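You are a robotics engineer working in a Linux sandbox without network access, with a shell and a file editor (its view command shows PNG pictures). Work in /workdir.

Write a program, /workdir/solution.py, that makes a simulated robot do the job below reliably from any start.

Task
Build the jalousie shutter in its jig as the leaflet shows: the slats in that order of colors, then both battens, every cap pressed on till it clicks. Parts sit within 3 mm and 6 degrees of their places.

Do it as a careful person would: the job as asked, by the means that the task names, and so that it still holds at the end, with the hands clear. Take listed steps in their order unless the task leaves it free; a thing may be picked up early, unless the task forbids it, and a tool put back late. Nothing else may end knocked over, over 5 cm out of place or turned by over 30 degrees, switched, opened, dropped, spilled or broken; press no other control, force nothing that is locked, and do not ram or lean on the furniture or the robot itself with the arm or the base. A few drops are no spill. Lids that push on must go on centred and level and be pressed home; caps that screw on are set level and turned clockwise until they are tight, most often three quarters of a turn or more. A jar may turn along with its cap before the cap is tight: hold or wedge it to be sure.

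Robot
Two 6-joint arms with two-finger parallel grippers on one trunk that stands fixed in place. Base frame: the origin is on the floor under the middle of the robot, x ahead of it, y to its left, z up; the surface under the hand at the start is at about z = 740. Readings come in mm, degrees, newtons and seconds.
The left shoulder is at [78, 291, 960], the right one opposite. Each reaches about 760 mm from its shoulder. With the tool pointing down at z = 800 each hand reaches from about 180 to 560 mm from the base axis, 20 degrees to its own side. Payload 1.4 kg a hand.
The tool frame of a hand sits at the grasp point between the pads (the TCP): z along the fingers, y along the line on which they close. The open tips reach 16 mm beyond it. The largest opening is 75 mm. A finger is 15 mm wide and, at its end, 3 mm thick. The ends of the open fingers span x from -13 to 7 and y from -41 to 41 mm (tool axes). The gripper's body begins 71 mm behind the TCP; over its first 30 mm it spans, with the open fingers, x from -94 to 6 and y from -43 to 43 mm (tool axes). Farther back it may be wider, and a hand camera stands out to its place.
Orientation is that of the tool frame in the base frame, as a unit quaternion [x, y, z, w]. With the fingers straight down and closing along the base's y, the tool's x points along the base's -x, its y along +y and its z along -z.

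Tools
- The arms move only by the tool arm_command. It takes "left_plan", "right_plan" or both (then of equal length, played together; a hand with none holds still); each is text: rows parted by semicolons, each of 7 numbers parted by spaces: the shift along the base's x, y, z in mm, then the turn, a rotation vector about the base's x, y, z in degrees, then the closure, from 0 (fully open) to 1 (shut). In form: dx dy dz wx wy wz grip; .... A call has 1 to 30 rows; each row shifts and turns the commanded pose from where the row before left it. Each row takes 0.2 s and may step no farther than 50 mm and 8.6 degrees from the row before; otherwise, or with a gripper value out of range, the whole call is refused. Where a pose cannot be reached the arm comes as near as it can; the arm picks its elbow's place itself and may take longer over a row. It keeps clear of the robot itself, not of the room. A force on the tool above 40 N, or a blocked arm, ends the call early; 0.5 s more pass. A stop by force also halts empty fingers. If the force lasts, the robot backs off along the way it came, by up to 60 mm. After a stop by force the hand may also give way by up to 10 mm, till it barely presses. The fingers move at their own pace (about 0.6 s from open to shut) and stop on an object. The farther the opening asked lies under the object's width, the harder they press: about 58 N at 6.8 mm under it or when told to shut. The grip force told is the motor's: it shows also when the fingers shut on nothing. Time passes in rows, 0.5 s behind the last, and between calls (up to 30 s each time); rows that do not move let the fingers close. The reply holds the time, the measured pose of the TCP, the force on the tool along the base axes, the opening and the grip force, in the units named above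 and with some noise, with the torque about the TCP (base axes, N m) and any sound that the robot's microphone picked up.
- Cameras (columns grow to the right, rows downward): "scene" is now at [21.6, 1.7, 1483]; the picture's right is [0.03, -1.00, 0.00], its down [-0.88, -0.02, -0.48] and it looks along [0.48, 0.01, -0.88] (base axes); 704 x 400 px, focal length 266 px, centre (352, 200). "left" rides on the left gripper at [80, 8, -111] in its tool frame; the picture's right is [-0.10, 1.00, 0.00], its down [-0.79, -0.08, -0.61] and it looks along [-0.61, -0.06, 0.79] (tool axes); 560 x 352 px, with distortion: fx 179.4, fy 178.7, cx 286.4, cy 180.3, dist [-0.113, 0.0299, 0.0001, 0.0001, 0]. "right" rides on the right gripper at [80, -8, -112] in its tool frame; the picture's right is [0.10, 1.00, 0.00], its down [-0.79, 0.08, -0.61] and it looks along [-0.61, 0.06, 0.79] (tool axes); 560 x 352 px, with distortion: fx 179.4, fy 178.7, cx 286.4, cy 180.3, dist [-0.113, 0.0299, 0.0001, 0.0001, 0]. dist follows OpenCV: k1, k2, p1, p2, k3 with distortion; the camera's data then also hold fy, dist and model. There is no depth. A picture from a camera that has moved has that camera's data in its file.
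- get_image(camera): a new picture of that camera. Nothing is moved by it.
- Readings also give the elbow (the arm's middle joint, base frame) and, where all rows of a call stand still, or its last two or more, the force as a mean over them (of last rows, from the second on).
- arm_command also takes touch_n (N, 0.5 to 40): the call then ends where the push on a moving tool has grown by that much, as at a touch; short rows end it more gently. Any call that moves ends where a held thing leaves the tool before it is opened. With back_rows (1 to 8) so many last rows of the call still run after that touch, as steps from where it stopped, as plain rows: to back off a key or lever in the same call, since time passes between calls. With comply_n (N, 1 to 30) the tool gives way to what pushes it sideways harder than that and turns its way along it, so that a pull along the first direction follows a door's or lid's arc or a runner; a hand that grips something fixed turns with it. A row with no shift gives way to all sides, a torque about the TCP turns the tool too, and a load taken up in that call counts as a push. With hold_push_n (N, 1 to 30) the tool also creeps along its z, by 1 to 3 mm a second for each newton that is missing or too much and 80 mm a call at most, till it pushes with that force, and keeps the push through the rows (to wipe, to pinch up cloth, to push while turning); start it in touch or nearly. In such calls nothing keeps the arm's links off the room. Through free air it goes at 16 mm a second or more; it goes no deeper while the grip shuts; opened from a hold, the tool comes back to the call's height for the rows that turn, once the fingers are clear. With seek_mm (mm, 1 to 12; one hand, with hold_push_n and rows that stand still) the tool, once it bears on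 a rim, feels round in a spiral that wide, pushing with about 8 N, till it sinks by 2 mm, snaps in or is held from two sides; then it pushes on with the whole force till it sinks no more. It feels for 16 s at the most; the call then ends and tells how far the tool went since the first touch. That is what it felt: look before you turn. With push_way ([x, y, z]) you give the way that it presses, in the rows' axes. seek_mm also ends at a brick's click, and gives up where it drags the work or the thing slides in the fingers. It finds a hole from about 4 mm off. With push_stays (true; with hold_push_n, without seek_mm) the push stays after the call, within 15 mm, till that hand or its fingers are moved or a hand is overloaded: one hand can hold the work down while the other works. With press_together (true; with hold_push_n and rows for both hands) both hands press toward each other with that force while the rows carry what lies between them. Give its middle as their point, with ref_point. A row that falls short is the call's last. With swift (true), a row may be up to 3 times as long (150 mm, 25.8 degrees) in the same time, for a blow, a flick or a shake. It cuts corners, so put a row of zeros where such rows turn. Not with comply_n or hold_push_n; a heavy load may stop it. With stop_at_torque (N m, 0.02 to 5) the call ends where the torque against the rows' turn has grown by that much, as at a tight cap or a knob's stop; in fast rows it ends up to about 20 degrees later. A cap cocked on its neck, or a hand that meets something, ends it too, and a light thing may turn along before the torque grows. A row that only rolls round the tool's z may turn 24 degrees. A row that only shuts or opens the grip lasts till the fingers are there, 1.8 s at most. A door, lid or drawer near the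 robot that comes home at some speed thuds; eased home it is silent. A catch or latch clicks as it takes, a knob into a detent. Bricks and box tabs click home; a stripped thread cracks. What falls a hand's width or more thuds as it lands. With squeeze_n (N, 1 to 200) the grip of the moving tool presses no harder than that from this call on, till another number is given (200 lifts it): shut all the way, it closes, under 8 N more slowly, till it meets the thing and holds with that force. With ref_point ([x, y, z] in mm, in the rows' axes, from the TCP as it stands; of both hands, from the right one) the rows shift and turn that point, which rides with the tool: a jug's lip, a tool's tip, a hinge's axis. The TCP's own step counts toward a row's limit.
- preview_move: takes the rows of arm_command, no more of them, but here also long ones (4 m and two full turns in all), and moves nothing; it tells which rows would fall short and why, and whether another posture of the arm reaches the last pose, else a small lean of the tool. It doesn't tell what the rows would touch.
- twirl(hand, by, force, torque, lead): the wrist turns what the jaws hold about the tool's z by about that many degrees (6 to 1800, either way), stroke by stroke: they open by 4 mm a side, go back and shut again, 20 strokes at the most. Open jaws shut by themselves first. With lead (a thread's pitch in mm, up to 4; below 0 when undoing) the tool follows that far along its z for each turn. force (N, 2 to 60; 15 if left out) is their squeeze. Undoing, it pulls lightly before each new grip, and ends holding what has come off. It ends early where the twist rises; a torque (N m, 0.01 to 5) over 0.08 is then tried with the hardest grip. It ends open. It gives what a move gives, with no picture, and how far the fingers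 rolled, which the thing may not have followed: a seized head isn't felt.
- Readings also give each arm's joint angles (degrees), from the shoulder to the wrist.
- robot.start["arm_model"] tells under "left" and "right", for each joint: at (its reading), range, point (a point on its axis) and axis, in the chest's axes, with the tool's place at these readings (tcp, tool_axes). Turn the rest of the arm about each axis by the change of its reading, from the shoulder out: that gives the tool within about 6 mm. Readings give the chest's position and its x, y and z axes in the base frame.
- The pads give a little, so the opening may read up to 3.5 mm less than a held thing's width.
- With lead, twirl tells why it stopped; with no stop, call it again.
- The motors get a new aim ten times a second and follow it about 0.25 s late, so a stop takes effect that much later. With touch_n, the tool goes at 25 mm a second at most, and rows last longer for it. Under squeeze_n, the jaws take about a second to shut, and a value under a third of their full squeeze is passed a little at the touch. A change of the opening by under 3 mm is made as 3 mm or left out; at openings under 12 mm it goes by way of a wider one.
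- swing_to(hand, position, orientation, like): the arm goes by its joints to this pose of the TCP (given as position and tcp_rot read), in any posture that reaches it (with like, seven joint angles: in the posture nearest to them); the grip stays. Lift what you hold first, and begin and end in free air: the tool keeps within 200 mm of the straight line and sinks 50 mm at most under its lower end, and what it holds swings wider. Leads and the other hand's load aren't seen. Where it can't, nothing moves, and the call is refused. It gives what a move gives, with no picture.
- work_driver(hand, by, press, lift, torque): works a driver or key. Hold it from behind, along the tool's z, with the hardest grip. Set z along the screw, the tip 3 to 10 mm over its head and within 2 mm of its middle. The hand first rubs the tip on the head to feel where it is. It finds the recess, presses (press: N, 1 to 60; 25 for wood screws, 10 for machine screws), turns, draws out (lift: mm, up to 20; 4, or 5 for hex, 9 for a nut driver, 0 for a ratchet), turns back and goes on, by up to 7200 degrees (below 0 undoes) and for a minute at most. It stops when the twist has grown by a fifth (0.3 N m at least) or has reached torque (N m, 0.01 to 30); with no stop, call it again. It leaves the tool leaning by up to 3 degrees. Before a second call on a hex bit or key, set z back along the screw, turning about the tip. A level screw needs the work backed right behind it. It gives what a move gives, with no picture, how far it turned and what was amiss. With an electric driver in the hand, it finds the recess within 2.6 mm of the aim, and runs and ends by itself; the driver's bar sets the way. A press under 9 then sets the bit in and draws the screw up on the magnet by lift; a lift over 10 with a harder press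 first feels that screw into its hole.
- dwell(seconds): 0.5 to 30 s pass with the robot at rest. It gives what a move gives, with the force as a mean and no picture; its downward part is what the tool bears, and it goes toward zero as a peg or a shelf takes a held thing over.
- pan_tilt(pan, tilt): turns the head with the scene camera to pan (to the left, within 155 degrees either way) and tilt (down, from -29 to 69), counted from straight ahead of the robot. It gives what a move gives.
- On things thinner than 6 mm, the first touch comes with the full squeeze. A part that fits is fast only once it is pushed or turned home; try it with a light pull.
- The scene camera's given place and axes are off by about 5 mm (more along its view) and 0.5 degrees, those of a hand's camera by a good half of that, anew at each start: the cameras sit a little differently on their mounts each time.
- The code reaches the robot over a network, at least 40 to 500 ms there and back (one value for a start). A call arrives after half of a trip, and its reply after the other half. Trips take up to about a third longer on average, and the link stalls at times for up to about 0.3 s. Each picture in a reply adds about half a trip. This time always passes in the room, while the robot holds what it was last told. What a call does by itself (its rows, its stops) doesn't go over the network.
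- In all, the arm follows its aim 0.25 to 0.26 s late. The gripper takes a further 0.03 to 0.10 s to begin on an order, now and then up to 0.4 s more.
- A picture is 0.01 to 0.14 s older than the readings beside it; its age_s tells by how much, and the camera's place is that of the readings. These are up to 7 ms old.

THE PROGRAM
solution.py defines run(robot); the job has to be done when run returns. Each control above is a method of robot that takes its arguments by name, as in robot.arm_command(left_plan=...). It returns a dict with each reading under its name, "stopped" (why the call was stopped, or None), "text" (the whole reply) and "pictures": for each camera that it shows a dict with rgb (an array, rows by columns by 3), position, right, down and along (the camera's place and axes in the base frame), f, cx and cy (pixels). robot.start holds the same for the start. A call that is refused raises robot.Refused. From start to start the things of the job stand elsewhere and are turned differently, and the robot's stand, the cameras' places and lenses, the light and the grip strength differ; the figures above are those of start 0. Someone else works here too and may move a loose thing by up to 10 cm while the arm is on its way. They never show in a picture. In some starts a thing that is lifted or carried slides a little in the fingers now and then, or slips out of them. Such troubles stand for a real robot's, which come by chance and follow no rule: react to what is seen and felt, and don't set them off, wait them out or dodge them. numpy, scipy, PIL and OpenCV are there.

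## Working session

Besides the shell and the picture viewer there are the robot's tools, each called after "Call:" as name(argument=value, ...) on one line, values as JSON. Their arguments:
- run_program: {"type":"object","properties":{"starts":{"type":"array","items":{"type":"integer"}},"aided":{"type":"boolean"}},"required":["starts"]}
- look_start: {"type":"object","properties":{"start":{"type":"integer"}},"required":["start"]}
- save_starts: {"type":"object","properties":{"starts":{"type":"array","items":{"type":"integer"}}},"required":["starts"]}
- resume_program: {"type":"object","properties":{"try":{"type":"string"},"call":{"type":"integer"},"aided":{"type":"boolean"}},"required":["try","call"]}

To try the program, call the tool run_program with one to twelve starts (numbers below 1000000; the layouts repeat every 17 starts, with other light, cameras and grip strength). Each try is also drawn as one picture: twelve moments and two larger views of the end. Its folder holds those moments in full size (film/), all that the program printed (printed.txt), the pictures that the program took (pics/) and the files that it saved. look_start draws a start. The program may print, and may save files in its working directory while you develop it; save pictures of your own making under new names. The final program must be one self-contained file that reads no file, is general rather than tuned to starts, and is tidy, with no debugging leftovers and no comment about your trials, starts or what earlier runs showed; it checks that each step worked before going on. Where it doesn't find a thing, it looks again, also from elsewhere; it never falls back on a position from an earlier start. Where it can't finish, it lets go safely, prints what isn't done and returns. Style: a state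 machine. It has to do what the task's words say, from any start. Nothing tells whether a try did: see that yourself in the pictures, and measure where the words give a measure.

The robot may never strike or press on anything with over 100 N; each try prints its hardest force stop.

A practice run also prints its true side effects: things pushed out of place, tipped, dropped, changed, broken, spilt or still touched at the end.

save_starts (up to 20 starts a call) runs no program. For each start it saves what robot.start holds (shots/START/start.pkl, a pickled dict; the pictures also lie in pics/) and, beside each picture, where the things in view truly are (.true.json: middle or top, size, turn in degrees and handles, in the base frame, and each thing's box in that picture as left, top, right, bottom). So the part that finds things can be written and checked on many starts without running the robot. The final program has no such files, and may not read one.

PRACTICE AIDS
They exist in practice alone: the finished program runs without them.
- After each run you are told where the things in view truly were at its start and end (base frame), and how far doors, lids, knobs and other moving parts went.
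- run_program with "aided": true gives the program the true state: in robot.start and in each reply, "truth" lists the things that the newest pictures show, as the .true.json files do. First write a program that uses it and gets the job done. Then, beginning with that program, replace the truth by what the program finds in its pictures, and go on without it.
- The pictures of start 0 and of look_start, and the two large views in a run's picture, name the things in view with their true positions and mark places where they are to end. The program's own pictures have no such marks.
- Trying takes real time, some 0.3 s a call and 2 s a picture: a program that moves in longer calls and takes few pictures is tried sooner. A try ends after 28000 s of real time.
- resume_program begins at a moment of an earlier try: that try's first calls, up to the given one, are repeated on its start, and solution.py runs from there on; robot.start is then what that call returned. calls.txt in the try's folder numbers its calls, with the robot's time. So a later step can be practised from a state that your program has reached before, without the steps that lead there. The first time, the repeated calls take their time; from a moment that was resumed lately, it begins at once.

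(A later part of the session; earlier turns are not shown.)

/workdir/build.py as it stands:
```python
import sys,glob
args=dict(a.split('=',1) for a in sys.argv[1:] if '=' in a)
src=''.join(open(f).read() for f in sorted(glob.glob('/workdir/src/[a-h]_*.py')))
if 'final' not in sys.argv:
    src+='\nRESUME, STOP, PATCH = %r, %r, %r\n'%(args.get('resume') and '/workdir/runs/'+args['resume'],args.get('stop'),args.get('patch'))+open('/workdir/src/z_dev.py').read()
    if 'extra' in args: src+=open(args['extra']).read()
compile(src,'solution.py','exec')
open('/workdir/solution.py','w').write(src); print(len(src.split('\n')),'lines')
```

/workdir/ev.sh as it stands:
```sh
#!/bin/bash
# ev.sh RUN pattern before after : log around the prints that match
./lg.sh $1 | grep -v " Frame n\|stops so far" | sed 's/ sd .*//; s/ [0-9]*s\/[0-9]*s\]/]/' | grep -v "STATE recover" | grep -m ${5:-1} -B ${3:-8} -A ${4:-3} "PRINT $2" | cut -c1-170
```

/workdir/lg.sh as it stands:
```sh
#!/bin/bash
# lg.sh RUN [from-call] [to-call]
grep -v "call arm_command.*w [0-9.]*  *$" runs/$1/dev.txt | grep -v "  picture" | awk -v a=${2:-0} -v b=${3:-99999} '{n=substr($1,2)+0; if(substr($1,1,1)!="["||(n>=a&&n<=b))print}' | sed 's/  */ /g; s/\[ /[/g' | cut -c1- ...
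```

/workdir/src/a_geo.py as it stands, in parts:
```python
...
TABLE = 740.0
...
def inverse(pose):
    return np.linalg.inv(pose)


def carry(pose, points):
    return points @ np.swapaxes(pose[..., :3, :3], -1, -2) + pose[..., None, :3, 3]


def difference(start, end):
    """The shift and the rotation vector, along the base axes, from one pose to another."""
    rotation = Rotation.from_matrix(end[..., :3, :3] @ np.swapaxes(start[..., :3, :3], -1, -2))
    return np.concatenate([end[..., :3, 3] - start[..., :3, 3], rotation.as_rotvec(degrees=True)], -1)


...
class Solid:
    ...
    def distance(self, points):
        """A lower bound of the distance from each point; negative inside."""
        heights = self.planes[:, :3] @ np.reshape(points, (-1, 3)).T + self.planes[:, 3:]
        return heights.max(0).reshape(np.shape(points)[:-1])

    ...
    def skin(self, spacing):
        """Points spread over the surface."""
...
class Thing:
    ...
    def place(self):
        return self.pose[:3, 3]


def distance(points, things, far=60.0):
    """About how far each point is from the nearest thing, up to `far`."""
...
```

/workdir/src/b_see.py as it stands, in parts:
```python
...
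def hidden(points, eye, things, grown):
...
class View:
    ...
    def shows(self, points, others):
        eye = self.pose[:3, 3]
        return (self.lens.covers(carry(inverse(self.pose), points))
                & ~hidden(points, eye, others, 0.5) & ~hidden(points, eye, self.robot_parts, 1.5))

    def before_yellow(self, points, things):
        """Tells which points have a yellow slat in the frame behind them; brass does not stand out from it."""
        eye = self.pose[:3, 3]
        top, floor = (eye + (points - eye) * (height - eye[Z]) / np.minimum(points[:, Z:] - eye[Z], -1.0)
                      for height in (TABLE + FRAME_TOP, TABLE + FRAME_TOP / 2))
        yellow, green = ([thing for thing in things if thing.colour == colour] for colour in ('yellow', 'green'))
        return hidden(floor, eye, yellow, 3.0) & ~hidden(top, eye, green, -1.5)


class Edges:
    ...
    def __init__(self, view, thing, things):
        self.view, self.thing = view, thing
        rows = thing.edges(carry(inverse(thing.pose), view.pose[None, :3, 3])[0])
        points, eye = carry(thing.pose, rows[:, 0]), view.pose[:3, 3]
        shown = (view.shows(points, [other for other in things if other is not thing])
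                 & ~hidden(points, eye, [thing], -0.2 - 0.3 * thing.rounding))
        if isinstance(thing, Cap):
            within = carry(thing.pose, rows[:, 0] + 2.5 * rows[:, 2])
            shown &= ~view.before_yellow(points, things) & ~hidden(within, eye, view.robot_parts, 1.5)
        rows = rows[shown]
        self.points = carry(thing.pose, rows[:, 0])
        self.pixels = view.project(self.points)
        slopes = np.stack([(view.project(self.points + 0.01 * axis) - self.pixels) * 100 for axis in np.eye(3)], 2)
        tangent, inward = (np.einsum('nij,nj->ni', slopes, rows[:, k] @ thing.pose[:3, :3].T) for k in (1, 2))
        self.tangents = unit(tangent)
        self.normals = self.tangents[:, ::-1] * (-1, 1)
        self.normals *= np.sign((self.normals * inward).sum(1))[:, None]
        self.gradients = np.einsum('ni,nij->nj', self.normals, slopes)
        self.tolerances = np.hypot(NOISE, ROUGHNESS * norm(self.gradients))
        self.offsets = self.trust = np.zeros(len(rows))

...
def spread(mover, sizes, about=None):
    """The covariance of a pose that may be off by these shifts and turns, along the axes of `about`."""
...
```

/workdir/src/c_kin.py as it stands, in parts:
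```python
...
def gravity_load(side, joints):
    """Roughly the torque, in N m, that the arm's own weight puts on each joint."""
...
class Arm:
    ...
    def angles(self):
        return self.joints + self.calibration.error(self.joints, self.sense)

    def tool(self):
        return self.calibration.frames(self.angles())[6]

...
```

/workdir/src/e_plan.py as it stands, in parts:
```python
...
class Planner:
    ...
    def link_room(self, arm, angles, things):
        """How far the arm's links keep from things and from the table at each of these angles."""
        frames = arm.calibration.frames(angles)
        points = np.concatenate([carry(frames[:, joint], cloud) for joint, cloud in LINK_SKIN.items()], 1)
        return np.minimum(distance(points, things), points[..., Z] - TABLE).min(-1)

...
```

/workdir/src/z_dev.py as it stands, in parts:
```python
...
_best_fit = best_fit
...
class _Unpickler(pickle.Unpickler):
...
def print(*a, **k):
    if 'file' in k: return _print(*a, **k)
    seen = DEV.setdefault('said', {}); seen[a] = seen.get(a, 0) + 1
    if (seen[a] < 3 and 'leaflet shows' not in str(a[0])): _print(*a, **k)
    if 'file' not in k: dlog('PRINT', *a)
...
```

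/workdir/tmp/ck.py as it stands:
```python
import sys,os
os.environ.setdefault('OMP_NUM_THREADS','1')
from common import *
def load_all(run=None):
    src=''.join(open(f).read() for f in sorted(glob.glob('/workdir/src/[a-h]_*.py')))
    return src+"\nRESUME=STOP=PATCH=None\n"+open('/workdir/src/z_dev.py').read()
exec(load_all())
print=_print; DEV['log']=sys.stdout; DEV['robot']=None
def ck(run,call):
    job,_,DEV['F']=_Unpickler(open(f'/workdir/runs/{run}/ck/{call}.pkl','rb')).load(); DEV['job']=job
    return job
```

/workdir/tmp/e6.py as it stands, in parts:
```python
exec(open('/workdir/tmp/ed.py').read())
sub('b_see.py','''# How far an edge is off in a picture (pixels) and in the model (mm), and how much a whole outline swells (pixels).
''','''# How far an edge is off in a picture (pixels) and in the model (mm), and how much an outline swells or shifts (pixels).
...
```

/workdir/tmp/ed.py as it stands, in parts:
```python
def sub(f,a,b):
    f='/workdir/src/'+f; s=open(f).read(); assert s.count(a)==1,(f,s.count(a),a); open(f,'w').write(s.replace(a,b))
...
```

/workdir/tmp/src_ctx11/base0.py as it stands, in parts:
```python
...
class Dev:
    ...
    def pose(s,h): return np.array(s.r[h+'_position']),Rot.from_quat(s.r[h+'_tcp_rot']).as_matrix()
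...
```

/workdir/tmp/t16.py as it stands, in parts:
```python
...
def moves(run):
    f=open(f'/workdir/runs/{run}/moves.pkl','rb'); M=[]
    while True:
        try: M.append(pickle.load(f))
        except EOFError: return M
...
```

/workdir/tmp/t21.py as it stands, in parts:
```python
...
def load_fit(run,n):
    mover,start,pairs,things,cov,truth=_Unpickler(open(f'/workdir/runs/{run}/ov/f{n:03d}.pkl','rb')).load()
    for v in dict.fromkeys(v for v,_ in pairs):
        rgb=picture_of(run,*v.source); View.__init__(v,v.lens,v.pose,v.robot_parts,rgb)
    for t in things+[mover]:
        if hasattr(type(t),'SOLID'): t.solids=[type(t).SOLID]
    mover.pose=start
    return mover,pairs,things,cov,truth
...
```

```bash
cd /workdir; ./ev.sh 030_start139 "align: the part is not seen" 10 3; echo; ./ev.sh 030_start135 "align: the part is not seen" 8 2 2; echo; ./ev.sh 030_start141 "present: the hand" 7 3; echo;  ./ev.sh 030_start143 "align: the hand" 10 3
```

```text
[486] f305 Pin n=17 share=1.00 merit=1.00 [(17, 17)] moved [0. -0. 0. 0.04 -0.21 -0. ]
[486] f306 Cap n=40 share=0.85 merit=0.74 [(19, 25), (21, 22)] moved [0.06 -0.09 -1.55 0.15 0.03 0.02]
[486] locate True [-86.6 108.5 92.1] truth err [-0.6 0.5 0.1] in berth axes [-3.57 -0.85 29.18 -0.41 0.41 0.4 ]
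[486] STATE align cap 4 right
[490] settled right [-0.76 0.17 -0.39 -0. -0.07 -0.04] q [50. 69. 49. 3. 91. 3.]
[492] f308 Pin n=10 share=0.67 merit=0.63 [(10, 15)] moved [-0. -0. -0. 0.27 0.25 -0. ]
[492] f309 Pin n=8 share=1.00 merit=1.00 [(8, 8)] moved [0. -0. -0. -0.05 -0.07 -0. ]
[492] f310 Cap n=19 share=0.40 merit=0.27 [(6, 26), (13, 22)] moved [-0.2 -0.46 -0.46 0.09 0.12 0.04]
[492] f311 Cap n=22 share=0.47 merit=0.34 [(7, 25), (13, 22)] moved [-0.34 -0.61 -0.67 -0.48 1.01 0.08]
[492] locate False [-83.7 109. 72. ] truth err [0.3 0. 0. ] in berth axes [-0.67 -0.34 9.09 -0.23 0.03 -0.01]
[492] PRINT align: the part is not seen in the hand
[493] line end right [0.18 1.28 3.19 0.29 -0.05 0.47]
[493] STATE carry cap 4 right
[493] STATE present cap 4 right

[212] f128 Slat n=94 share=0.71 merit=0.54 [(36, 61), (57, 71)] moved [-1.1 0.33 -0.39 -0.08 0.02 0.17]
[212] locate True [-2.8 8.9 90.3] truth err [0.2 -0.1 0.3] in berth axes [-2.76 0.16 78.46 -0.11 0.33 -0.11]
[212] STATE align slat 5 left
[214] settled left [0.23 -0.84 0.89 0.06 -0.07 0.2 ] q [38. 66. 49. 26. 139. 8.]
[216] f130 Slat n=72 share=0.55 merit=0.39 [(20, 60), (52, 71)] moved [0.29 0.12 -0.22 -0.09 0.07 0.04]
[216] f131 Slat n=71 share=0.54 merit=0.38 [(20, 60), (51, 71)] moved [0.39 0.26 -0.44 -0.07 0.22 0.15]
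[216] f132 Slat n=72 share=0.55 merit=0.39 [(21, 60), (51, 71)] moved [0.38 0.23 -0.38 -0.07 0.16 0.12]
[216] locate False [0.1 21. 71.6] truth err [0.1 -0. 0.6] in berth axes [0.13 -0.7 56.25 -0.07 0.09 0.18]
[216] PRINT align: the part is not seen in the hand
[217] line end left [-0.92 -1.76 0.86 -0.25 0.16 -0.34]
[217] STATE carry slat 5 left
--
[304] f189 Batten n=147 share=0.67 merit=0.45 [(50, 121), (97, 99)] moved [-5.08 3.4 0.1 0.01 -0.73 1.16]
[304] locate True [79. 3. 96.2] truth err [-0. 1. -0.8] in berth axes [3. 3.53 44.68 -1.21 -0.08 1.02]
[304] STATE align the far batten left
[307] settled left [0.6 0.13 0.54 -0.06 -0.54 -0.16] q [-5. 100. 27. -43. 18. 93.]
[309] f191 Batten n=97 share=0.43 merit=0.28 [(8, 129), (88, 99)] moved [6.82 -0.21 2.18 -0.39 0.11 2.78]
[309] f192 Batten n=94 share=0.42 merit=0.28 [(11, 125), (76, 99)] moved [18.33 -5.46 2.56 -0.68 1.24 6.04]
[309] f193 Batten n=111 share=0.45 merit=0.30 [(9, 129), (84, 115)] moved [7.59 -1.75 1.73 -0.47 0.84 3.31]
[309] locate False [82.7 0.1 72.2] truth err [10.7 2.1 -6.8] in berth axes [0.14 -0.18 20.68 -0.54 0.06 -0.16]
[309] PRINT align: the part is not seen in the hand
[310] line end right [-0.66 1.28 -3.49 -0.09 -0.44 0.15]
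[311] line end left [1.84 0.82 7.16 0.48 -1.78 -0.04]

[359] line end right [0.22 -0.09 0.6 0.13 -0.15 -0.17]
[359] STATE carry the near batten right
[359] STATE present the near batten right
[363] f221 Batten n=112 share=0.70 merit=0.50 [(64, 108), (45, 53)] moved [0.02 2.82 0.62 -0.09 -0.14 0.11]
[363] f222 Batten n=97 share=0.60 merit=0.43 [(52, 107), (41, 54)] moved [0.05 2.45 2.29 0. -7.88 0.16]
[363] f223 Batten n=125 share=0.77 merit=0.59 [(77, 106), (44, 56)] moved [-0.17 2.73 3.75 0.13 -16.41 0.13]
[363] locate True [-83.4 3.1 98.4] truth err [-0.4 0.1 3.4] in berth axes [3.05 0.86 46.88 -16.41 0.21 0.46]
[363] PRINT present: the hand has no room with the part as it sits
[363] STATE carry the near batten right
[363] STATE hand_over the near batten right
[367] f225 Batten n=89 share=0.89 merit=0.66 [(79, 100)] moved [4.35 0.71 -5. -0.85 0.67 -0.99]

[384] f225 Batten n=142 share=0.86 merit=0.80 [(87, 111), (54, 55)] moved [-0.16 0.19 0.52 -0.45 0.1 0.13]
[384] f226 Batten n=143 share=0.86 merit=0.82 [(88, 111), (54, 55)] moved [-0.16 0.2 0.53 -0.45 0.13 0.13]
[384] f227 Batten n=143 share=0.86 merit=0.82 [(88, 111), (54, 55)] moved [-0.16 0.2 0.53 -0.45 0.14 0.13]
[384] locate True [-84.1 -0.2 92.6] truth err [-0.1 0.8 0.6] in berth axes [-0.2 1.62 41.05 0.4 0.7 0.53]
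[384] STATE align the near batten right
[387] settled right [-0.1 -0.22 -0.5 -0. 0.09 -0.02] q [24. 53. 62. 53. 68. -70.]
[389] f229 Batten n=112 share=0.67 merit=0.52 [(57, 111), (55, 56)] moved [0. 0.3 0.2 0.01 -0.16 -0.02]
[389] f230 Batten n=129 share=0.78 merit=0.64 [(82, 110), (48, 56)] moved [0. 0.84 2.35 0.15 -10.1 0.01]
[389] f231 Batten n=131 share=0.79 merit=0.65 [(80, 110), (48, 56)] moved [-0.04 0.96 2.42 0.17 -11.95 -0.02]
[389] locate True [-82.9 0.1 72.9] truth err [0.1 1.1 2.9] in berth axes [0.09 0.38 21.41 -10.01 -0.02 0.04]
[389] PRINT align: the hand has no room with the part as it sits
[390] line end right [-1.24 -1.18 -0.51 -0.13 0.27 0.26]
[390] STATE carry the near batten right
[390] STATE hand_over the near batten right
```

View /workdir/runs/030_start139/film.png

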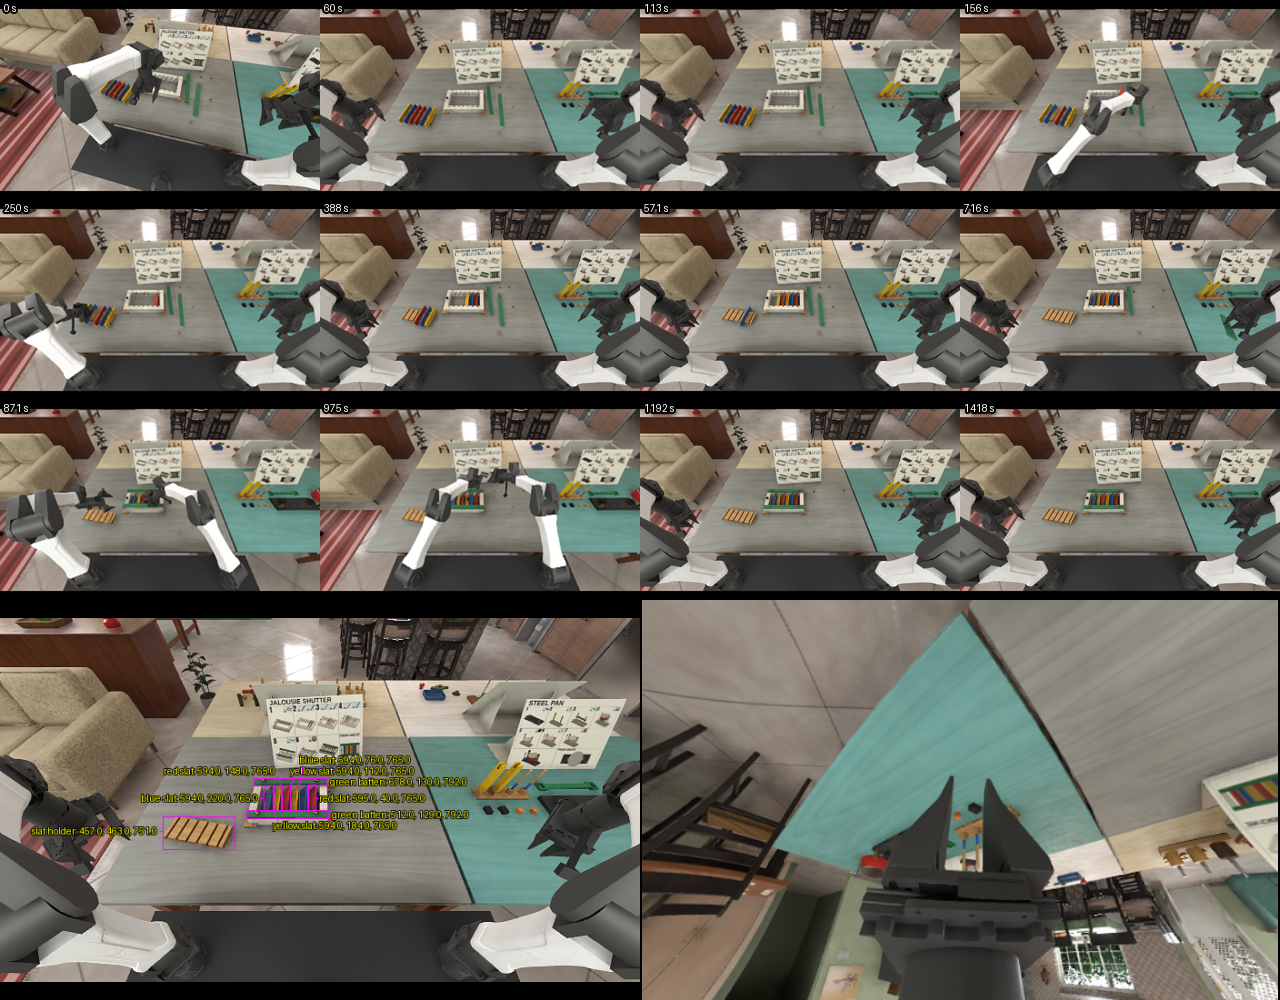

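```bash
cd /workdir; cat ovz.py; python3 ovz.py 030_start143 229 230
```

```text
import cv2,numpy as np,sys
# ovz.py run fNNN ... [run fNNN ...] -> tmp/z.png ; crops around the marked points
out=[]; S=330
for a in sys.argv[1:]:
    if '_' in a: run=a; continue
    im=cv2.imread(f'runs/{run}/ov/f{int(a):03d}.jpg'); h=704 if im.shape[1]==1120 else 800
    for k in range(im.shape[0]//h):
        v=im[k*h:(k+1)*h]; b,g,r=[v[...,i].astype(int) for i in range(3)]
        m=((g>190)&(r<110)&(b<110))|((r>190)&(b>190)&(g<110)); m[:24]=0
        ys,xs=np.nonzero(m)
        if len(xs)<3: c=cv2.resize(v,(S,S))
        else:
            x0,x1=np.percentile(xs,(1,99)); y0,y1=np.percentile(ys,(1,99)); s=int(max(x1-x0,y1-y0,70)/2+22); cx,cy=int((x0+x1)/2),int((y0+y1)/2)
            p=cv2.copyMakeBorder(v,s,s,s,s,cv2.BORDER_CONSTANT); c=cv2.resize(p[cy:cy+2*s,cx:cx+2*s],(S,S),interpolation=cv2.INTER_CUBIC)
        cv2.putText(c,f'{run[9:]}:{a}.{k}',(3,14),0,.5,(0,255,255),1); out.append(c)
cols=min(len(out),4 if len(out)>6 or len(out)==4 else 3); out+=[out[0]*0]*(-len(out)%cols)
cv2.imwrite('tmp/z.png',np.vstack([np.hstack(out[i:i+cols]) for i in range(0,len(out),cols)]))
```

View /workdir/tmp/z.png

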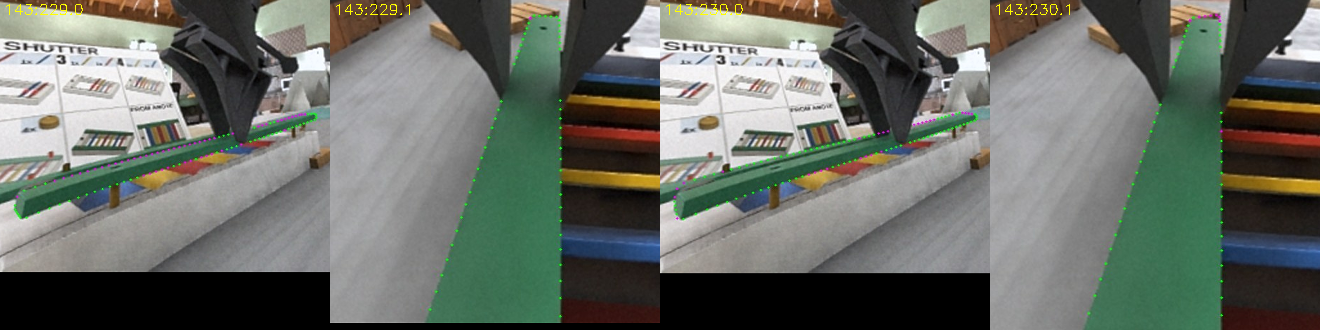

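```bash
cd /workdir; python3 ovz.py 030_start135 130 189 191 030_start139 310; ./lg.sh 030_start135 296 330 | grep -v " Frame n" | sed 's/ sd .*//' | cut -c1-180
```

```text
[296 794s/1094s] settled left [-0.71 -0.33 0.08 0.06 -0.06 -0.13] q [15. -20. 108. 15. 59. 25.]
[299 801s/1102s] line end right [-1.21 -1.09 0.93 0.06 -0.33 -0.32]
[300 807s/1110s] STATE carry the far batten left
[300 807s/1110s] STATE present the far batten left
[304 822s/1135s] f187 Batten n=129 share=0.59 merit=0.39 [(32, 123), (96, 97)] moved [-1.99 2.05 0.29 0.16 -0.03 -0.22]
[304 822s/1136s] f188 Batten n=146 share=0.67 merit=0.45 [(48, 120), (97, 99)] moved [-4.57 3.3 0.15 0.04 -0.61 0.95]
[304 822s/1139s] f189 Batten n=147 share=0.67 merit=0.45 [(50, 121), (97, 99)] moved [-5.08 3.4 0.1 0.01 -0.73 1.16]
[304 822s/1139s] locate True [79. 3. 96.2] truth err [-0. 1. -0.8] in berth axes [3. 3.53 44.68 -1.21 -0.08 1.02]
[304 822s/1139s] STATE align the far batten left
[307 835s/1155s] settled left [0.6 0.13 0.54 -0.06 -0.54 -0.16] q [-5. 100. 27. -43. 18. 93.]
[309 835s/1158s] f191 Batten n=97 share=0.43 merit=0.28 [(8, 129), (88, 99)] moved [6.82 -0.21 2.18 -0.39 0.11 2.78]
[309 835s/1159s] f192 Batten n=94 share=0.42 merit=0.28 [(11, 125), (76, 99)] moved [18.33 -5.46 2.56 -0.68 1.24 6.04]
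[309 835s/1162s] f193 Batten n=111 share=0.45 merit=0.30 [(9, 129), (84, 115)] moved [7.59 -1.75 1.73 -0.47 0.84 3.31]
[309 835s/1162s] locate False [82.7 0.1 72.2] truth err [10.7 2.1 -6.8] in berth axes [0.14 -0.18 20.68 -0.54 0.06 -0.16]
[309 835s/1162s] PRINT align: the part is not seen in the hand
[309 835s/1162s] STATE recover the far batten left
[310 843s/1171s] line end right [-0.66 1.28 -3.49 -0.09 -0.44 0.15]
[311 845s/1174s] line end left [1.84 0.82 7.16 0.48 -1.78 -0.04]
[311 845s/1174s] STATE carry the far batten left
[311 845s/1174s] STATE hand_over the far batten left
[316 864s/1202s] f195 Batten n=96 share=0.86 merit=0.75 [(97, 111)] moved [2.21 -1.54 -0.85 -0.12 0.07 -0.45]
[316 864s/1203s] f196 Batten n=96 share=0.86 merit=0.73 [(97, 112)] moved [2.3 -1.53 -0.92 -0.16 0.16 -0.47]
[316 864s/1205s] f197 Batten n=96 share=0.86 merit=0.73 [(97, 112)] moved [2.34 -1.53 -0.96 -0.17 0.21 -0.47]
[316 864s/1205s] locate True [-17.6 -55.4 250.6] truth err [-0.6 -0.4 1.6]
[319 876s/1217s] settled right [0.76 0.42 1.22 -0.1 -0.16 0.25] q [-10. 32. 109. -29. 26. 88.]
[320 876s/1219s] f199 Batten n=97 share=0.99 merit=0.98 [(97, 98)] moved [0.09 -0.22 -0.18 0.02 0.14 0.1 ]
[320 876s/1219s] locate True [-17.5 -55.6 250.4] truth err [-0.5 0.4 0.4]
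[321 880s/1223s] settled right [0.02 0.62 1.43 -0.15 -0.18 0.02] q [-7. 35. 106. -32. 29. 91.]
[322 880s/1224s] f201 Batten n=92 share=0.95 merit=0.93 [(92, 97)] moved [0.02 0. 0.04 -0.03 0.02 0.02]
[322 880s/1224s] locate True [-17.5 -55.6 250.4] truth err [-0.5 0.4 0.4]
[323 883s/1227s] settled right [0.07 -0.16 -0.55 0.17 0.03 0.07] q [-4. 38. 103. -34. 31. 94.]
[326 890s/1236s] line end left [-1.25 0.58 2.58 0.29 -0.8 0.38]
[327 895s/1242s] STATE carry the far batten right
[327 895s/1242s] STATE present the far batten right
```

View /workdir/tmp/z.png

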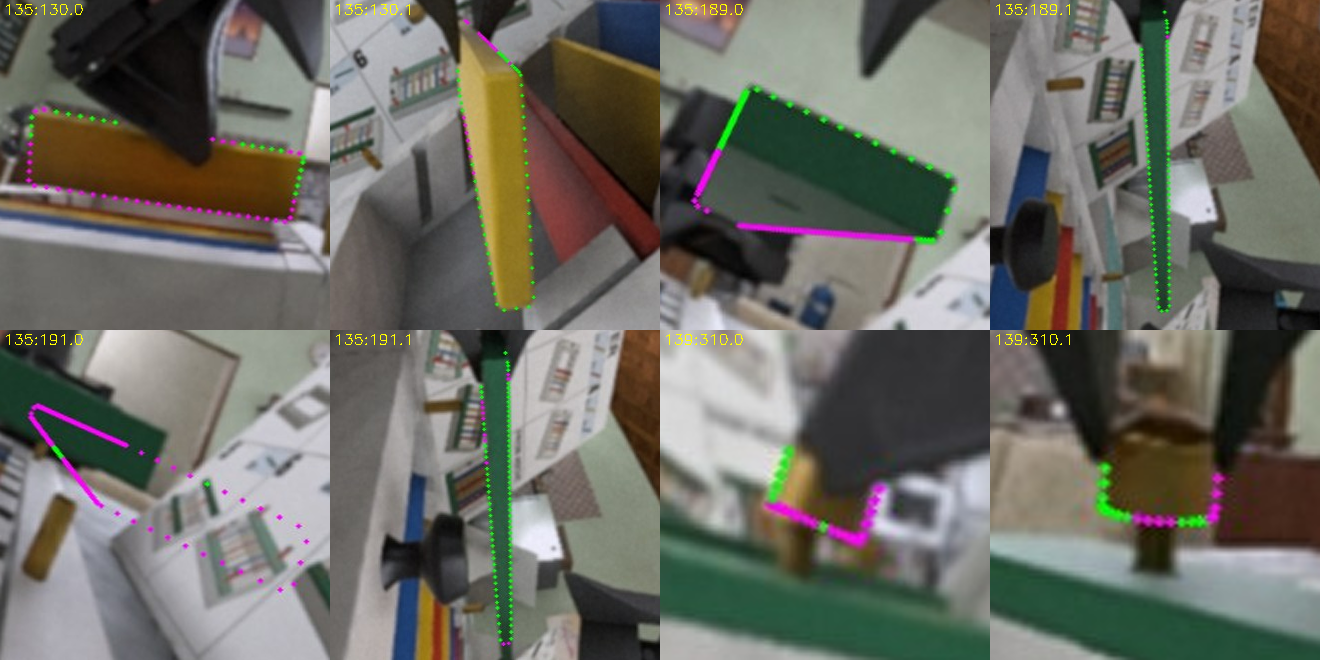

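```bash
cd /workdir; python3 -c "
import cv2,numpy as np
a=[cv2.resize(cv2.imread(f'runs/030_start135/ov/f{n}.jpg'),None,fx=.55,fy=.55,interpolation=cv2.INTER_AREA) for n in (189,191)]
cv2.imwrite('tmp/z.png',np.hstack(a))"; grep -a "^\[30[0-9] " runs/030_start135/dev.txt | cut -c1-220
```

```text
[300 807s/1110s]       call arm_command right 30  F [1.0, -0.8, 1.4] w 37.8  
[300 807s/1110s] STATE carry the far batten left
[300 807s/1110s] STATE present the far batten left
[301 813s/1118s]       call arm_command left 24  F [2.5, -0.5, 1.6] w 8.1  
[302 822s/1131s]       call arm_command right 30  F [-12.6, -1.2, 1.3] w 74.8  
[303 822s/1132s]       picture right
[303 822s/1132s]     f185 Frame n=144 share=0.84 merit=0.70 [(80, 80), (32, 32), (16, 27), (15, 32)] moved [ 0.55  0.26  0.55 -0.01 -0.14 -0.02] sd [0.2  0.26 0.18 0.07 0.06 0.07]
[304 822s/1134s]       picture left
[304 822s/1134s]     f186 Frame n=88 share=0.88 merit=0.74 [(31, 41), (22, 27), (32, 32)] moved [ 0.14 -0.83  0.63 -0.02  0.07 -0.05] sd [0.39 0.34 0.28 0.07 0.14 0.06]
[304 822s/1135s]     f187 Batten n=129 share=0.59 merit=0.39 [(32, 123), (96, 97)] moved [-1.99  2.05  0.29  0.16 -0.03 -0.22] sd [1.01 1.09 0.22 0.07 0.6  0.4 ]
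[304 822s/1136s]     f188 Batten n=146 share=0.67 merit=0.45 [(48, 120), (97, 99)] moved [-4.57  3.3   0.15  0.04 -0.61  0.95] sd [0.87 1.14 0.22 0.07 0.65 0.33]
[304 822s/1139s]     f189 Batten n=147 share=0.67 merit=0.45 [(50, 121), (97, 99)] moved [-5.08  3.4   0.1   0.01 -0.73  1.16] sd [0.92 1.16 0.22 0.07 0.66 0.35]
[304 822s/1139s]     locate True [79.   3.  96.2] truth err [-0.   1.  -0.8] in berth axes [ 3.    3.53 44.68 -1.21 -0.08  1.02]
[304 822s/1139s] STATE align the far batten left
[305 831s/1149s]       call arm_command left 9  F [-13.3, -2.2, 7.2] w 8.1  
[306 833s/1151s]       call arm_command left 7  F [12.8, 0.8, 0.8] w 8.1  
[307 835s/1155s]       call arm_command left 7  F [-10.9, -2.8, 5.6] w 8.1  
[307 835s/1155s]     settled left [ 0.6   0.13  0.54 -0.06 -0.54 -0.16] q [ -5. 100.  27. -43.  18.  93.]
[308 835s/1155s]       picture right
[309 835s/1156s]       picture left
[309 835s/1157s]     f190 Frame n=11 share=0.20 merit=0.14 [(4, 28), (6, 27)] moved [ 0.17  0.37  0.46  0.   -0.06  0.05] sd [0.45 0.55 0.39 0.08 0.18 0.1 ]
[309 835s/1158s]     f191 Batten n=97 share=0.43 merit=0.28 [(8, 129), (88, 99)] moved [ 6.82 -0.21  2.18 -0.39  0.11  2.78] sd [1.   0.97 0.39 0.1  0.84 0.44]
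[309 835s/1159s]     f192 Batten n=94 share=0.42 merit=0.28 [(11, 125), (76, 99)] moved [18.33 -5.46  2.56 -0.68  1.24  6.04] sd [1.73 2.98 0.33 0.14 1.1  1.1 ]
[309 835s/1162s]     f193 Batten n=111 share=0.45 merit=0.30 [(9, 129), (84, 115)] moved [ 7.59 -1.75  1.73 -0.47  0.84  3.31] sd [1.69 3.94 0.39 0.15 1.33 0.81]
[309 835s/1162s]     locate False [82.7  0.1 72.2] truth err [10.7  2.1 -6.8] in berth axes [ 0.14 -0.18 20.68 -0.54  0.06 -0.16]
[309 835s/1162s] PRINT align: the part is not seen in the hand
[309 835s/1162s] STATE recover the far batten left
```

View /workdir/tmp/z.png

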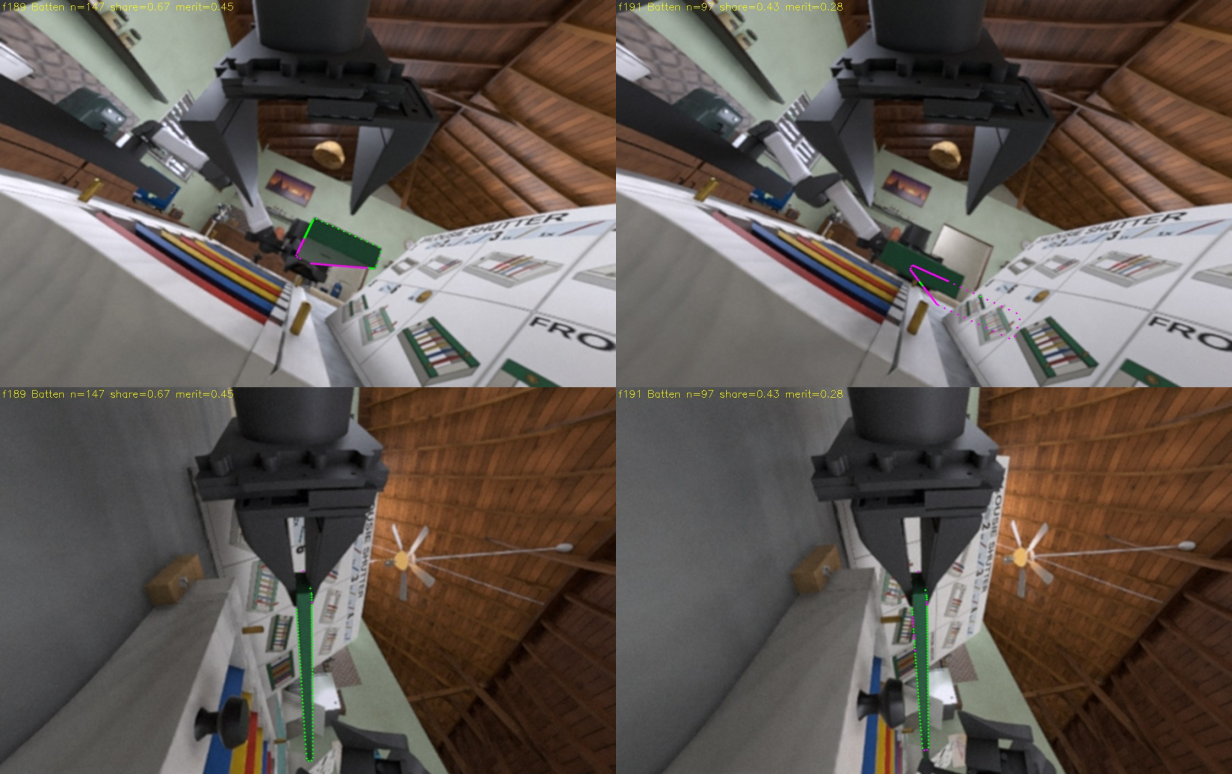

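```bash
cd /workdir/tmp; sed -n 1,40p t21.py | cut -c1-200
```

```text
# refit saved fits with the present models; compare with truth
exec(open('ck.py').read())
import re
def load_fit(run,n):
    mover,start,pairs,things,cov,truth=_Unpickler(open(f'/workdir/runs/{run}/ov/f{n:03d}.pkl','rb')).load()
    for v in dict.fromkeys(v for v,_ in pairs):
        rgb=picture_of(run,*v.source); View.__init__(v,v.lens,v.pose,v.robot_parts,rgb)
    for t in things+[mover]:
        if hasattr(type(t),'SOLID'): t.solids=[type(t).SOLID]
    mover.pose=start
    return mover,pairs,things,cov,truth
def picture_of(run,call,cam):
    calls=[int(l.split()[0][1:]) for l in open(f'/workdir/runs/{run}/dev.txt') if ' picture '+cam in l]
    files=sorted(glob.glob(f'/workdir/runs/{run}/pics/*_{cam}.png'),key=lambda f:int(os.path.basename(f).split('_')[0]))
    return cv2.imread(files[len(files)-len(calls)+calls.index(call)])[...,::-1]
if __name__=='__main__':
  for run in sys.argv[1:]:
    for l in open(f'/workdir/runs/{run}/dev.txt'):
        m=re.search(r' f(\d+) (Batten|Cap) n=(\d+)',l)
        if not m or m[3]=='0': continue
        mover,pairs,things,cov,truth=load_fit(run,int(m[1])); start=mover.pose; fr=things[0].pose; out=''
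        for g in ((0,.12,.2,.3) if m[2]=='Batten' else (0,)):
            Batten.glare=g; mover.pose=start; fit=_best_fit(mover,pairs,things,cov,.8,6)
            rel=carry(inverse(fr),mover.place()[None])[0]; c=[np.array(t['centre'])-(545,80,740) for t in truth if t['name'].endswith(m[2].lower())]
            e=min((rel-x for x in c),key=norm) if c else rel*0
            out+=' | %d %.2f %s r%.1f'%(fit.count,fit.share,e.round(1),np.degrees(np.arcsin(mover.pose[2,1])))
        print(m[1],m[2],out)
```

```bash
cd /workdir/tmp; cat > t71.py <<'EOF'
src=open('t21.py').read().split("if __name__")[0]; exec(src)
view,pairs,things,cov,truth=load_fit('030_start135',190)
start=view.pose
print('prior sd',np.sqrt(np.diag(cov)))
fit=_best_fit(view,pairs,things,spread(view,(4,4,4,1.5,1.5,1.5)),.9,60)
print(fit.count,fit.share,difference(start,fit.pose))
import pickle
f=open('/workdir/runs/030_start135/moves.pkl','rb')
while True:
    try: m=pickle.load(f)
    except EOFError: break
    if 301<=m['call']<=311: print(m['call'],m['name'],'order',m['orders'][-1].round(1),'got',m['joints'].round(1),'sense',m['sense'],m['force'])
job=_Unpickler(open('/workdir/runs/030_start135/ck/309.pkl','rb')).load()[0]
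arm=job.arm; pl=job.crew.planner
print('load',gravity_load(arm.side,arm.joints))
pts,mar=arm.skin(arm.tool(),9.)
for t in job.crew.bench.things():
    d=distance(pts,[t])
    if d.min()<25: print(type(t).__name__,d.min(),carry(inverse(arm.tool()),pts[d.argmin()][None]),mar[d.argmin()])
print('table',(pts[:,2]-TABLE).min(),'links',pl.link_room(arm,arm.angles()[None],job.crew.bench.things()))
print(arm.tool().round(2), job.crew.bench.frame.place())
EOF
OMP_NUM_THREADS=1 python3 t71.py
```

```text
prior sd [0.51 1.27 0.7  0.08 0.2  0.18]
60 0.8450704225352113 [-0.8  -5.76  3.12 -0.35  0.87 -1.43]
301 left order [ -5.4  89.3  45.2 -50.4  18.   93. ] got [ -5.2  88.7  45.6 -49.8  18.6  92. ] sense [-1.  1. -1. -1. -1.  1.] [ 2.5 -0.5  1.6]
302 right order [  9.6  62.5  62.5   1.7  21.8 -60.4] got [  9.6  62.3  62.4   1.8  22.6 -60.4] sense [ 1.  1. -1. -1. -1. -1.] [-12.6  -1.2   1.3]
305 left order [ -5.   99.2  29.1 -42.   17.4  93. ] got [ -4.9  98.6  29.9 -42.9  18.   93.2] sense [-1.  1. -1.  1. -1.  1.] [-13.3  -2.2   7.2]
306 left order [ -5.   99.5  28.7 -42.   17.3  92.5] got [ -5.   99.6  28.8 -41.8  17.6  92.3] sense [-1.  1. -1.  1. -1.  1.] [12.8  0.8  0.8]
307 left order [ -5.   99.3  28.9 -42.5  17.4  92.6] got [ -4.9 100.3  27.1 -42.6  17.7  92.8] sense [-1.  1. -1.  1. -1.  1.] [-10.9  -2.8   5.6]
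310 right order [  9.6  62.5  63.2   1.8  21.8 -60.4] got [  9.6  62.5  63.5   1.5  22.4 -60.2] sense [ 1.  1.  1. -1. -1. -1.] [ 5.6 -0.7 -0.4]
311 left order [ -5.3  87.9  46.1 -50.8  19.1  92.4] got [ -5.3  88.2  45.3 -49.5  18.5  91.4] sense [-1. -1.  1. -1.  1.  1.] [6.8 0.4 0.1]
load [ 0.   14.28  5.84  1.2  -0.05 -0.07]
Frame 13.552451109259664 [[  6.    13.   -20.86]] 1.5
Pin 18.13343608013929 [[ 6.  8. 16.]] 0.0
table 28.311478744033252 links [29.86]
[[ -0.92   0.     0.39 685.3 ]
 [ -0.39  -0.    -0.92 190.52]
 [  0.    -1.     0.   813.6 ]
 [  0.     0.     0.     1.  ]] [599.98  42.68 740.  ]
```

```bash
cd /workdir; python3 - <<'EOF'
exec(open('/workdir/tmp/ed.py').read())
sub('b_see.py',"""        shown = (view.shows(points, [other for other in things if other is not thing])
                 & ~hidden(points, eye, [thing], -0.2 - 0.3 * thing.rounding))
""","""        others = [other for other in things if other is not thing]
        shown = view.shows(points, others) & ~hidden(points, eye, [thing], -0.2 - 0.3 * thing.rounding)
        if isinstance(thing, Batten):
            shown &= ~view.before_green(points, others)
""")
sub('b_see.py',"""    def before_yellow(self, points, things):""","""    def before_green(self, points, things):
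        \"\"\"Tells which points have a batten behind them; another batten does not stand out from it.\"\"\"
        eye = self.pose[:3, 3]
        return hidden(eye + 10 * (points - eye), eye, [thing for thing in things if thing.colour == 'green'], 2.0)

    def before_yellow(self, points, things):""")
EOF
python3 build.py; cd tmp; cat > t72.py <<'EOF'
src=open('t21.py').read().split("if __name__")[0]; exec(src)
for run,ns in (('030_start143',(229,230,231)),('030_start141',(221,222,223))):
    for n in ns:
        mover,pairs,things,cov,truth=load_fit(run,n); start=mover.pose
        fit=_best_fit(mover,pairs,things,cov,.8,18)
        print(run,n,fit.count,'%.2f %.2f'%(fit.share,fit.merit),difference(start,fit.pose),np.sqrt(np.diag(fit.covariance)))
EOF
OMP_NUM_THREADS=1 python3 t72.py
```

```text
2495 lines
030_start143 229 104 0.79 0.62 [ 0.    0.31  0.16  0.02 -0.1  -0.03] [0.31 0.29 0.43 0.11 1.   0.14]
030_start143 230 106 0.80 0.65 [ 0.01  0.36  0.32  0.01 -0.64 -0.02] [0.32 0.31 0.5  0.11 1.56 0.14]
030_start143 231 105 0.80 0.63 [ 0.    0.36  0.28  0.02 -0.57 -0.02] [0.32 0.32 0.53 0.11 1.81 0.14]
030_start141 221 110 0.87 0.71 [ 0.03  2.81  0.58 -0.11  0.01  0.1 ] [0.33 0.43 0.36 0.1  1.05 0.16]
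030_start141 222 111 0.88 0.71 [ 0.02  2.89  0.61 -0.11 -0.11  0.11] [0.33 0.46 0.41 0.11 1.76 0.16]
030_start141 223 110 0.88 0.71 [ 0.02  2.92  0.63 -0.11 -0.31  0.11] [0.33 0.47 0.43 0.11 2.1  0.16]
```

```bash
cd /workdir; python3 build.py final; cp solution.py tmp/final_v1.py; grep -n "open(\|import \|DEV\|truth\|pickle" solution.py; awk 'length>120' solution.py | wc -l
```

```text
2327 lines
7:import contextlib
8:import copy
9:import itertools
10:import re
12:import cv2
13:import numpy as np
14:from scipy.linalg import block_diag, eigvalsh
15:from scipy.sparse.csgraph import dijkstra
16:from scipy.spatial import ConvexHull
17:from scipy.spatial.transform import Rotation
0
```

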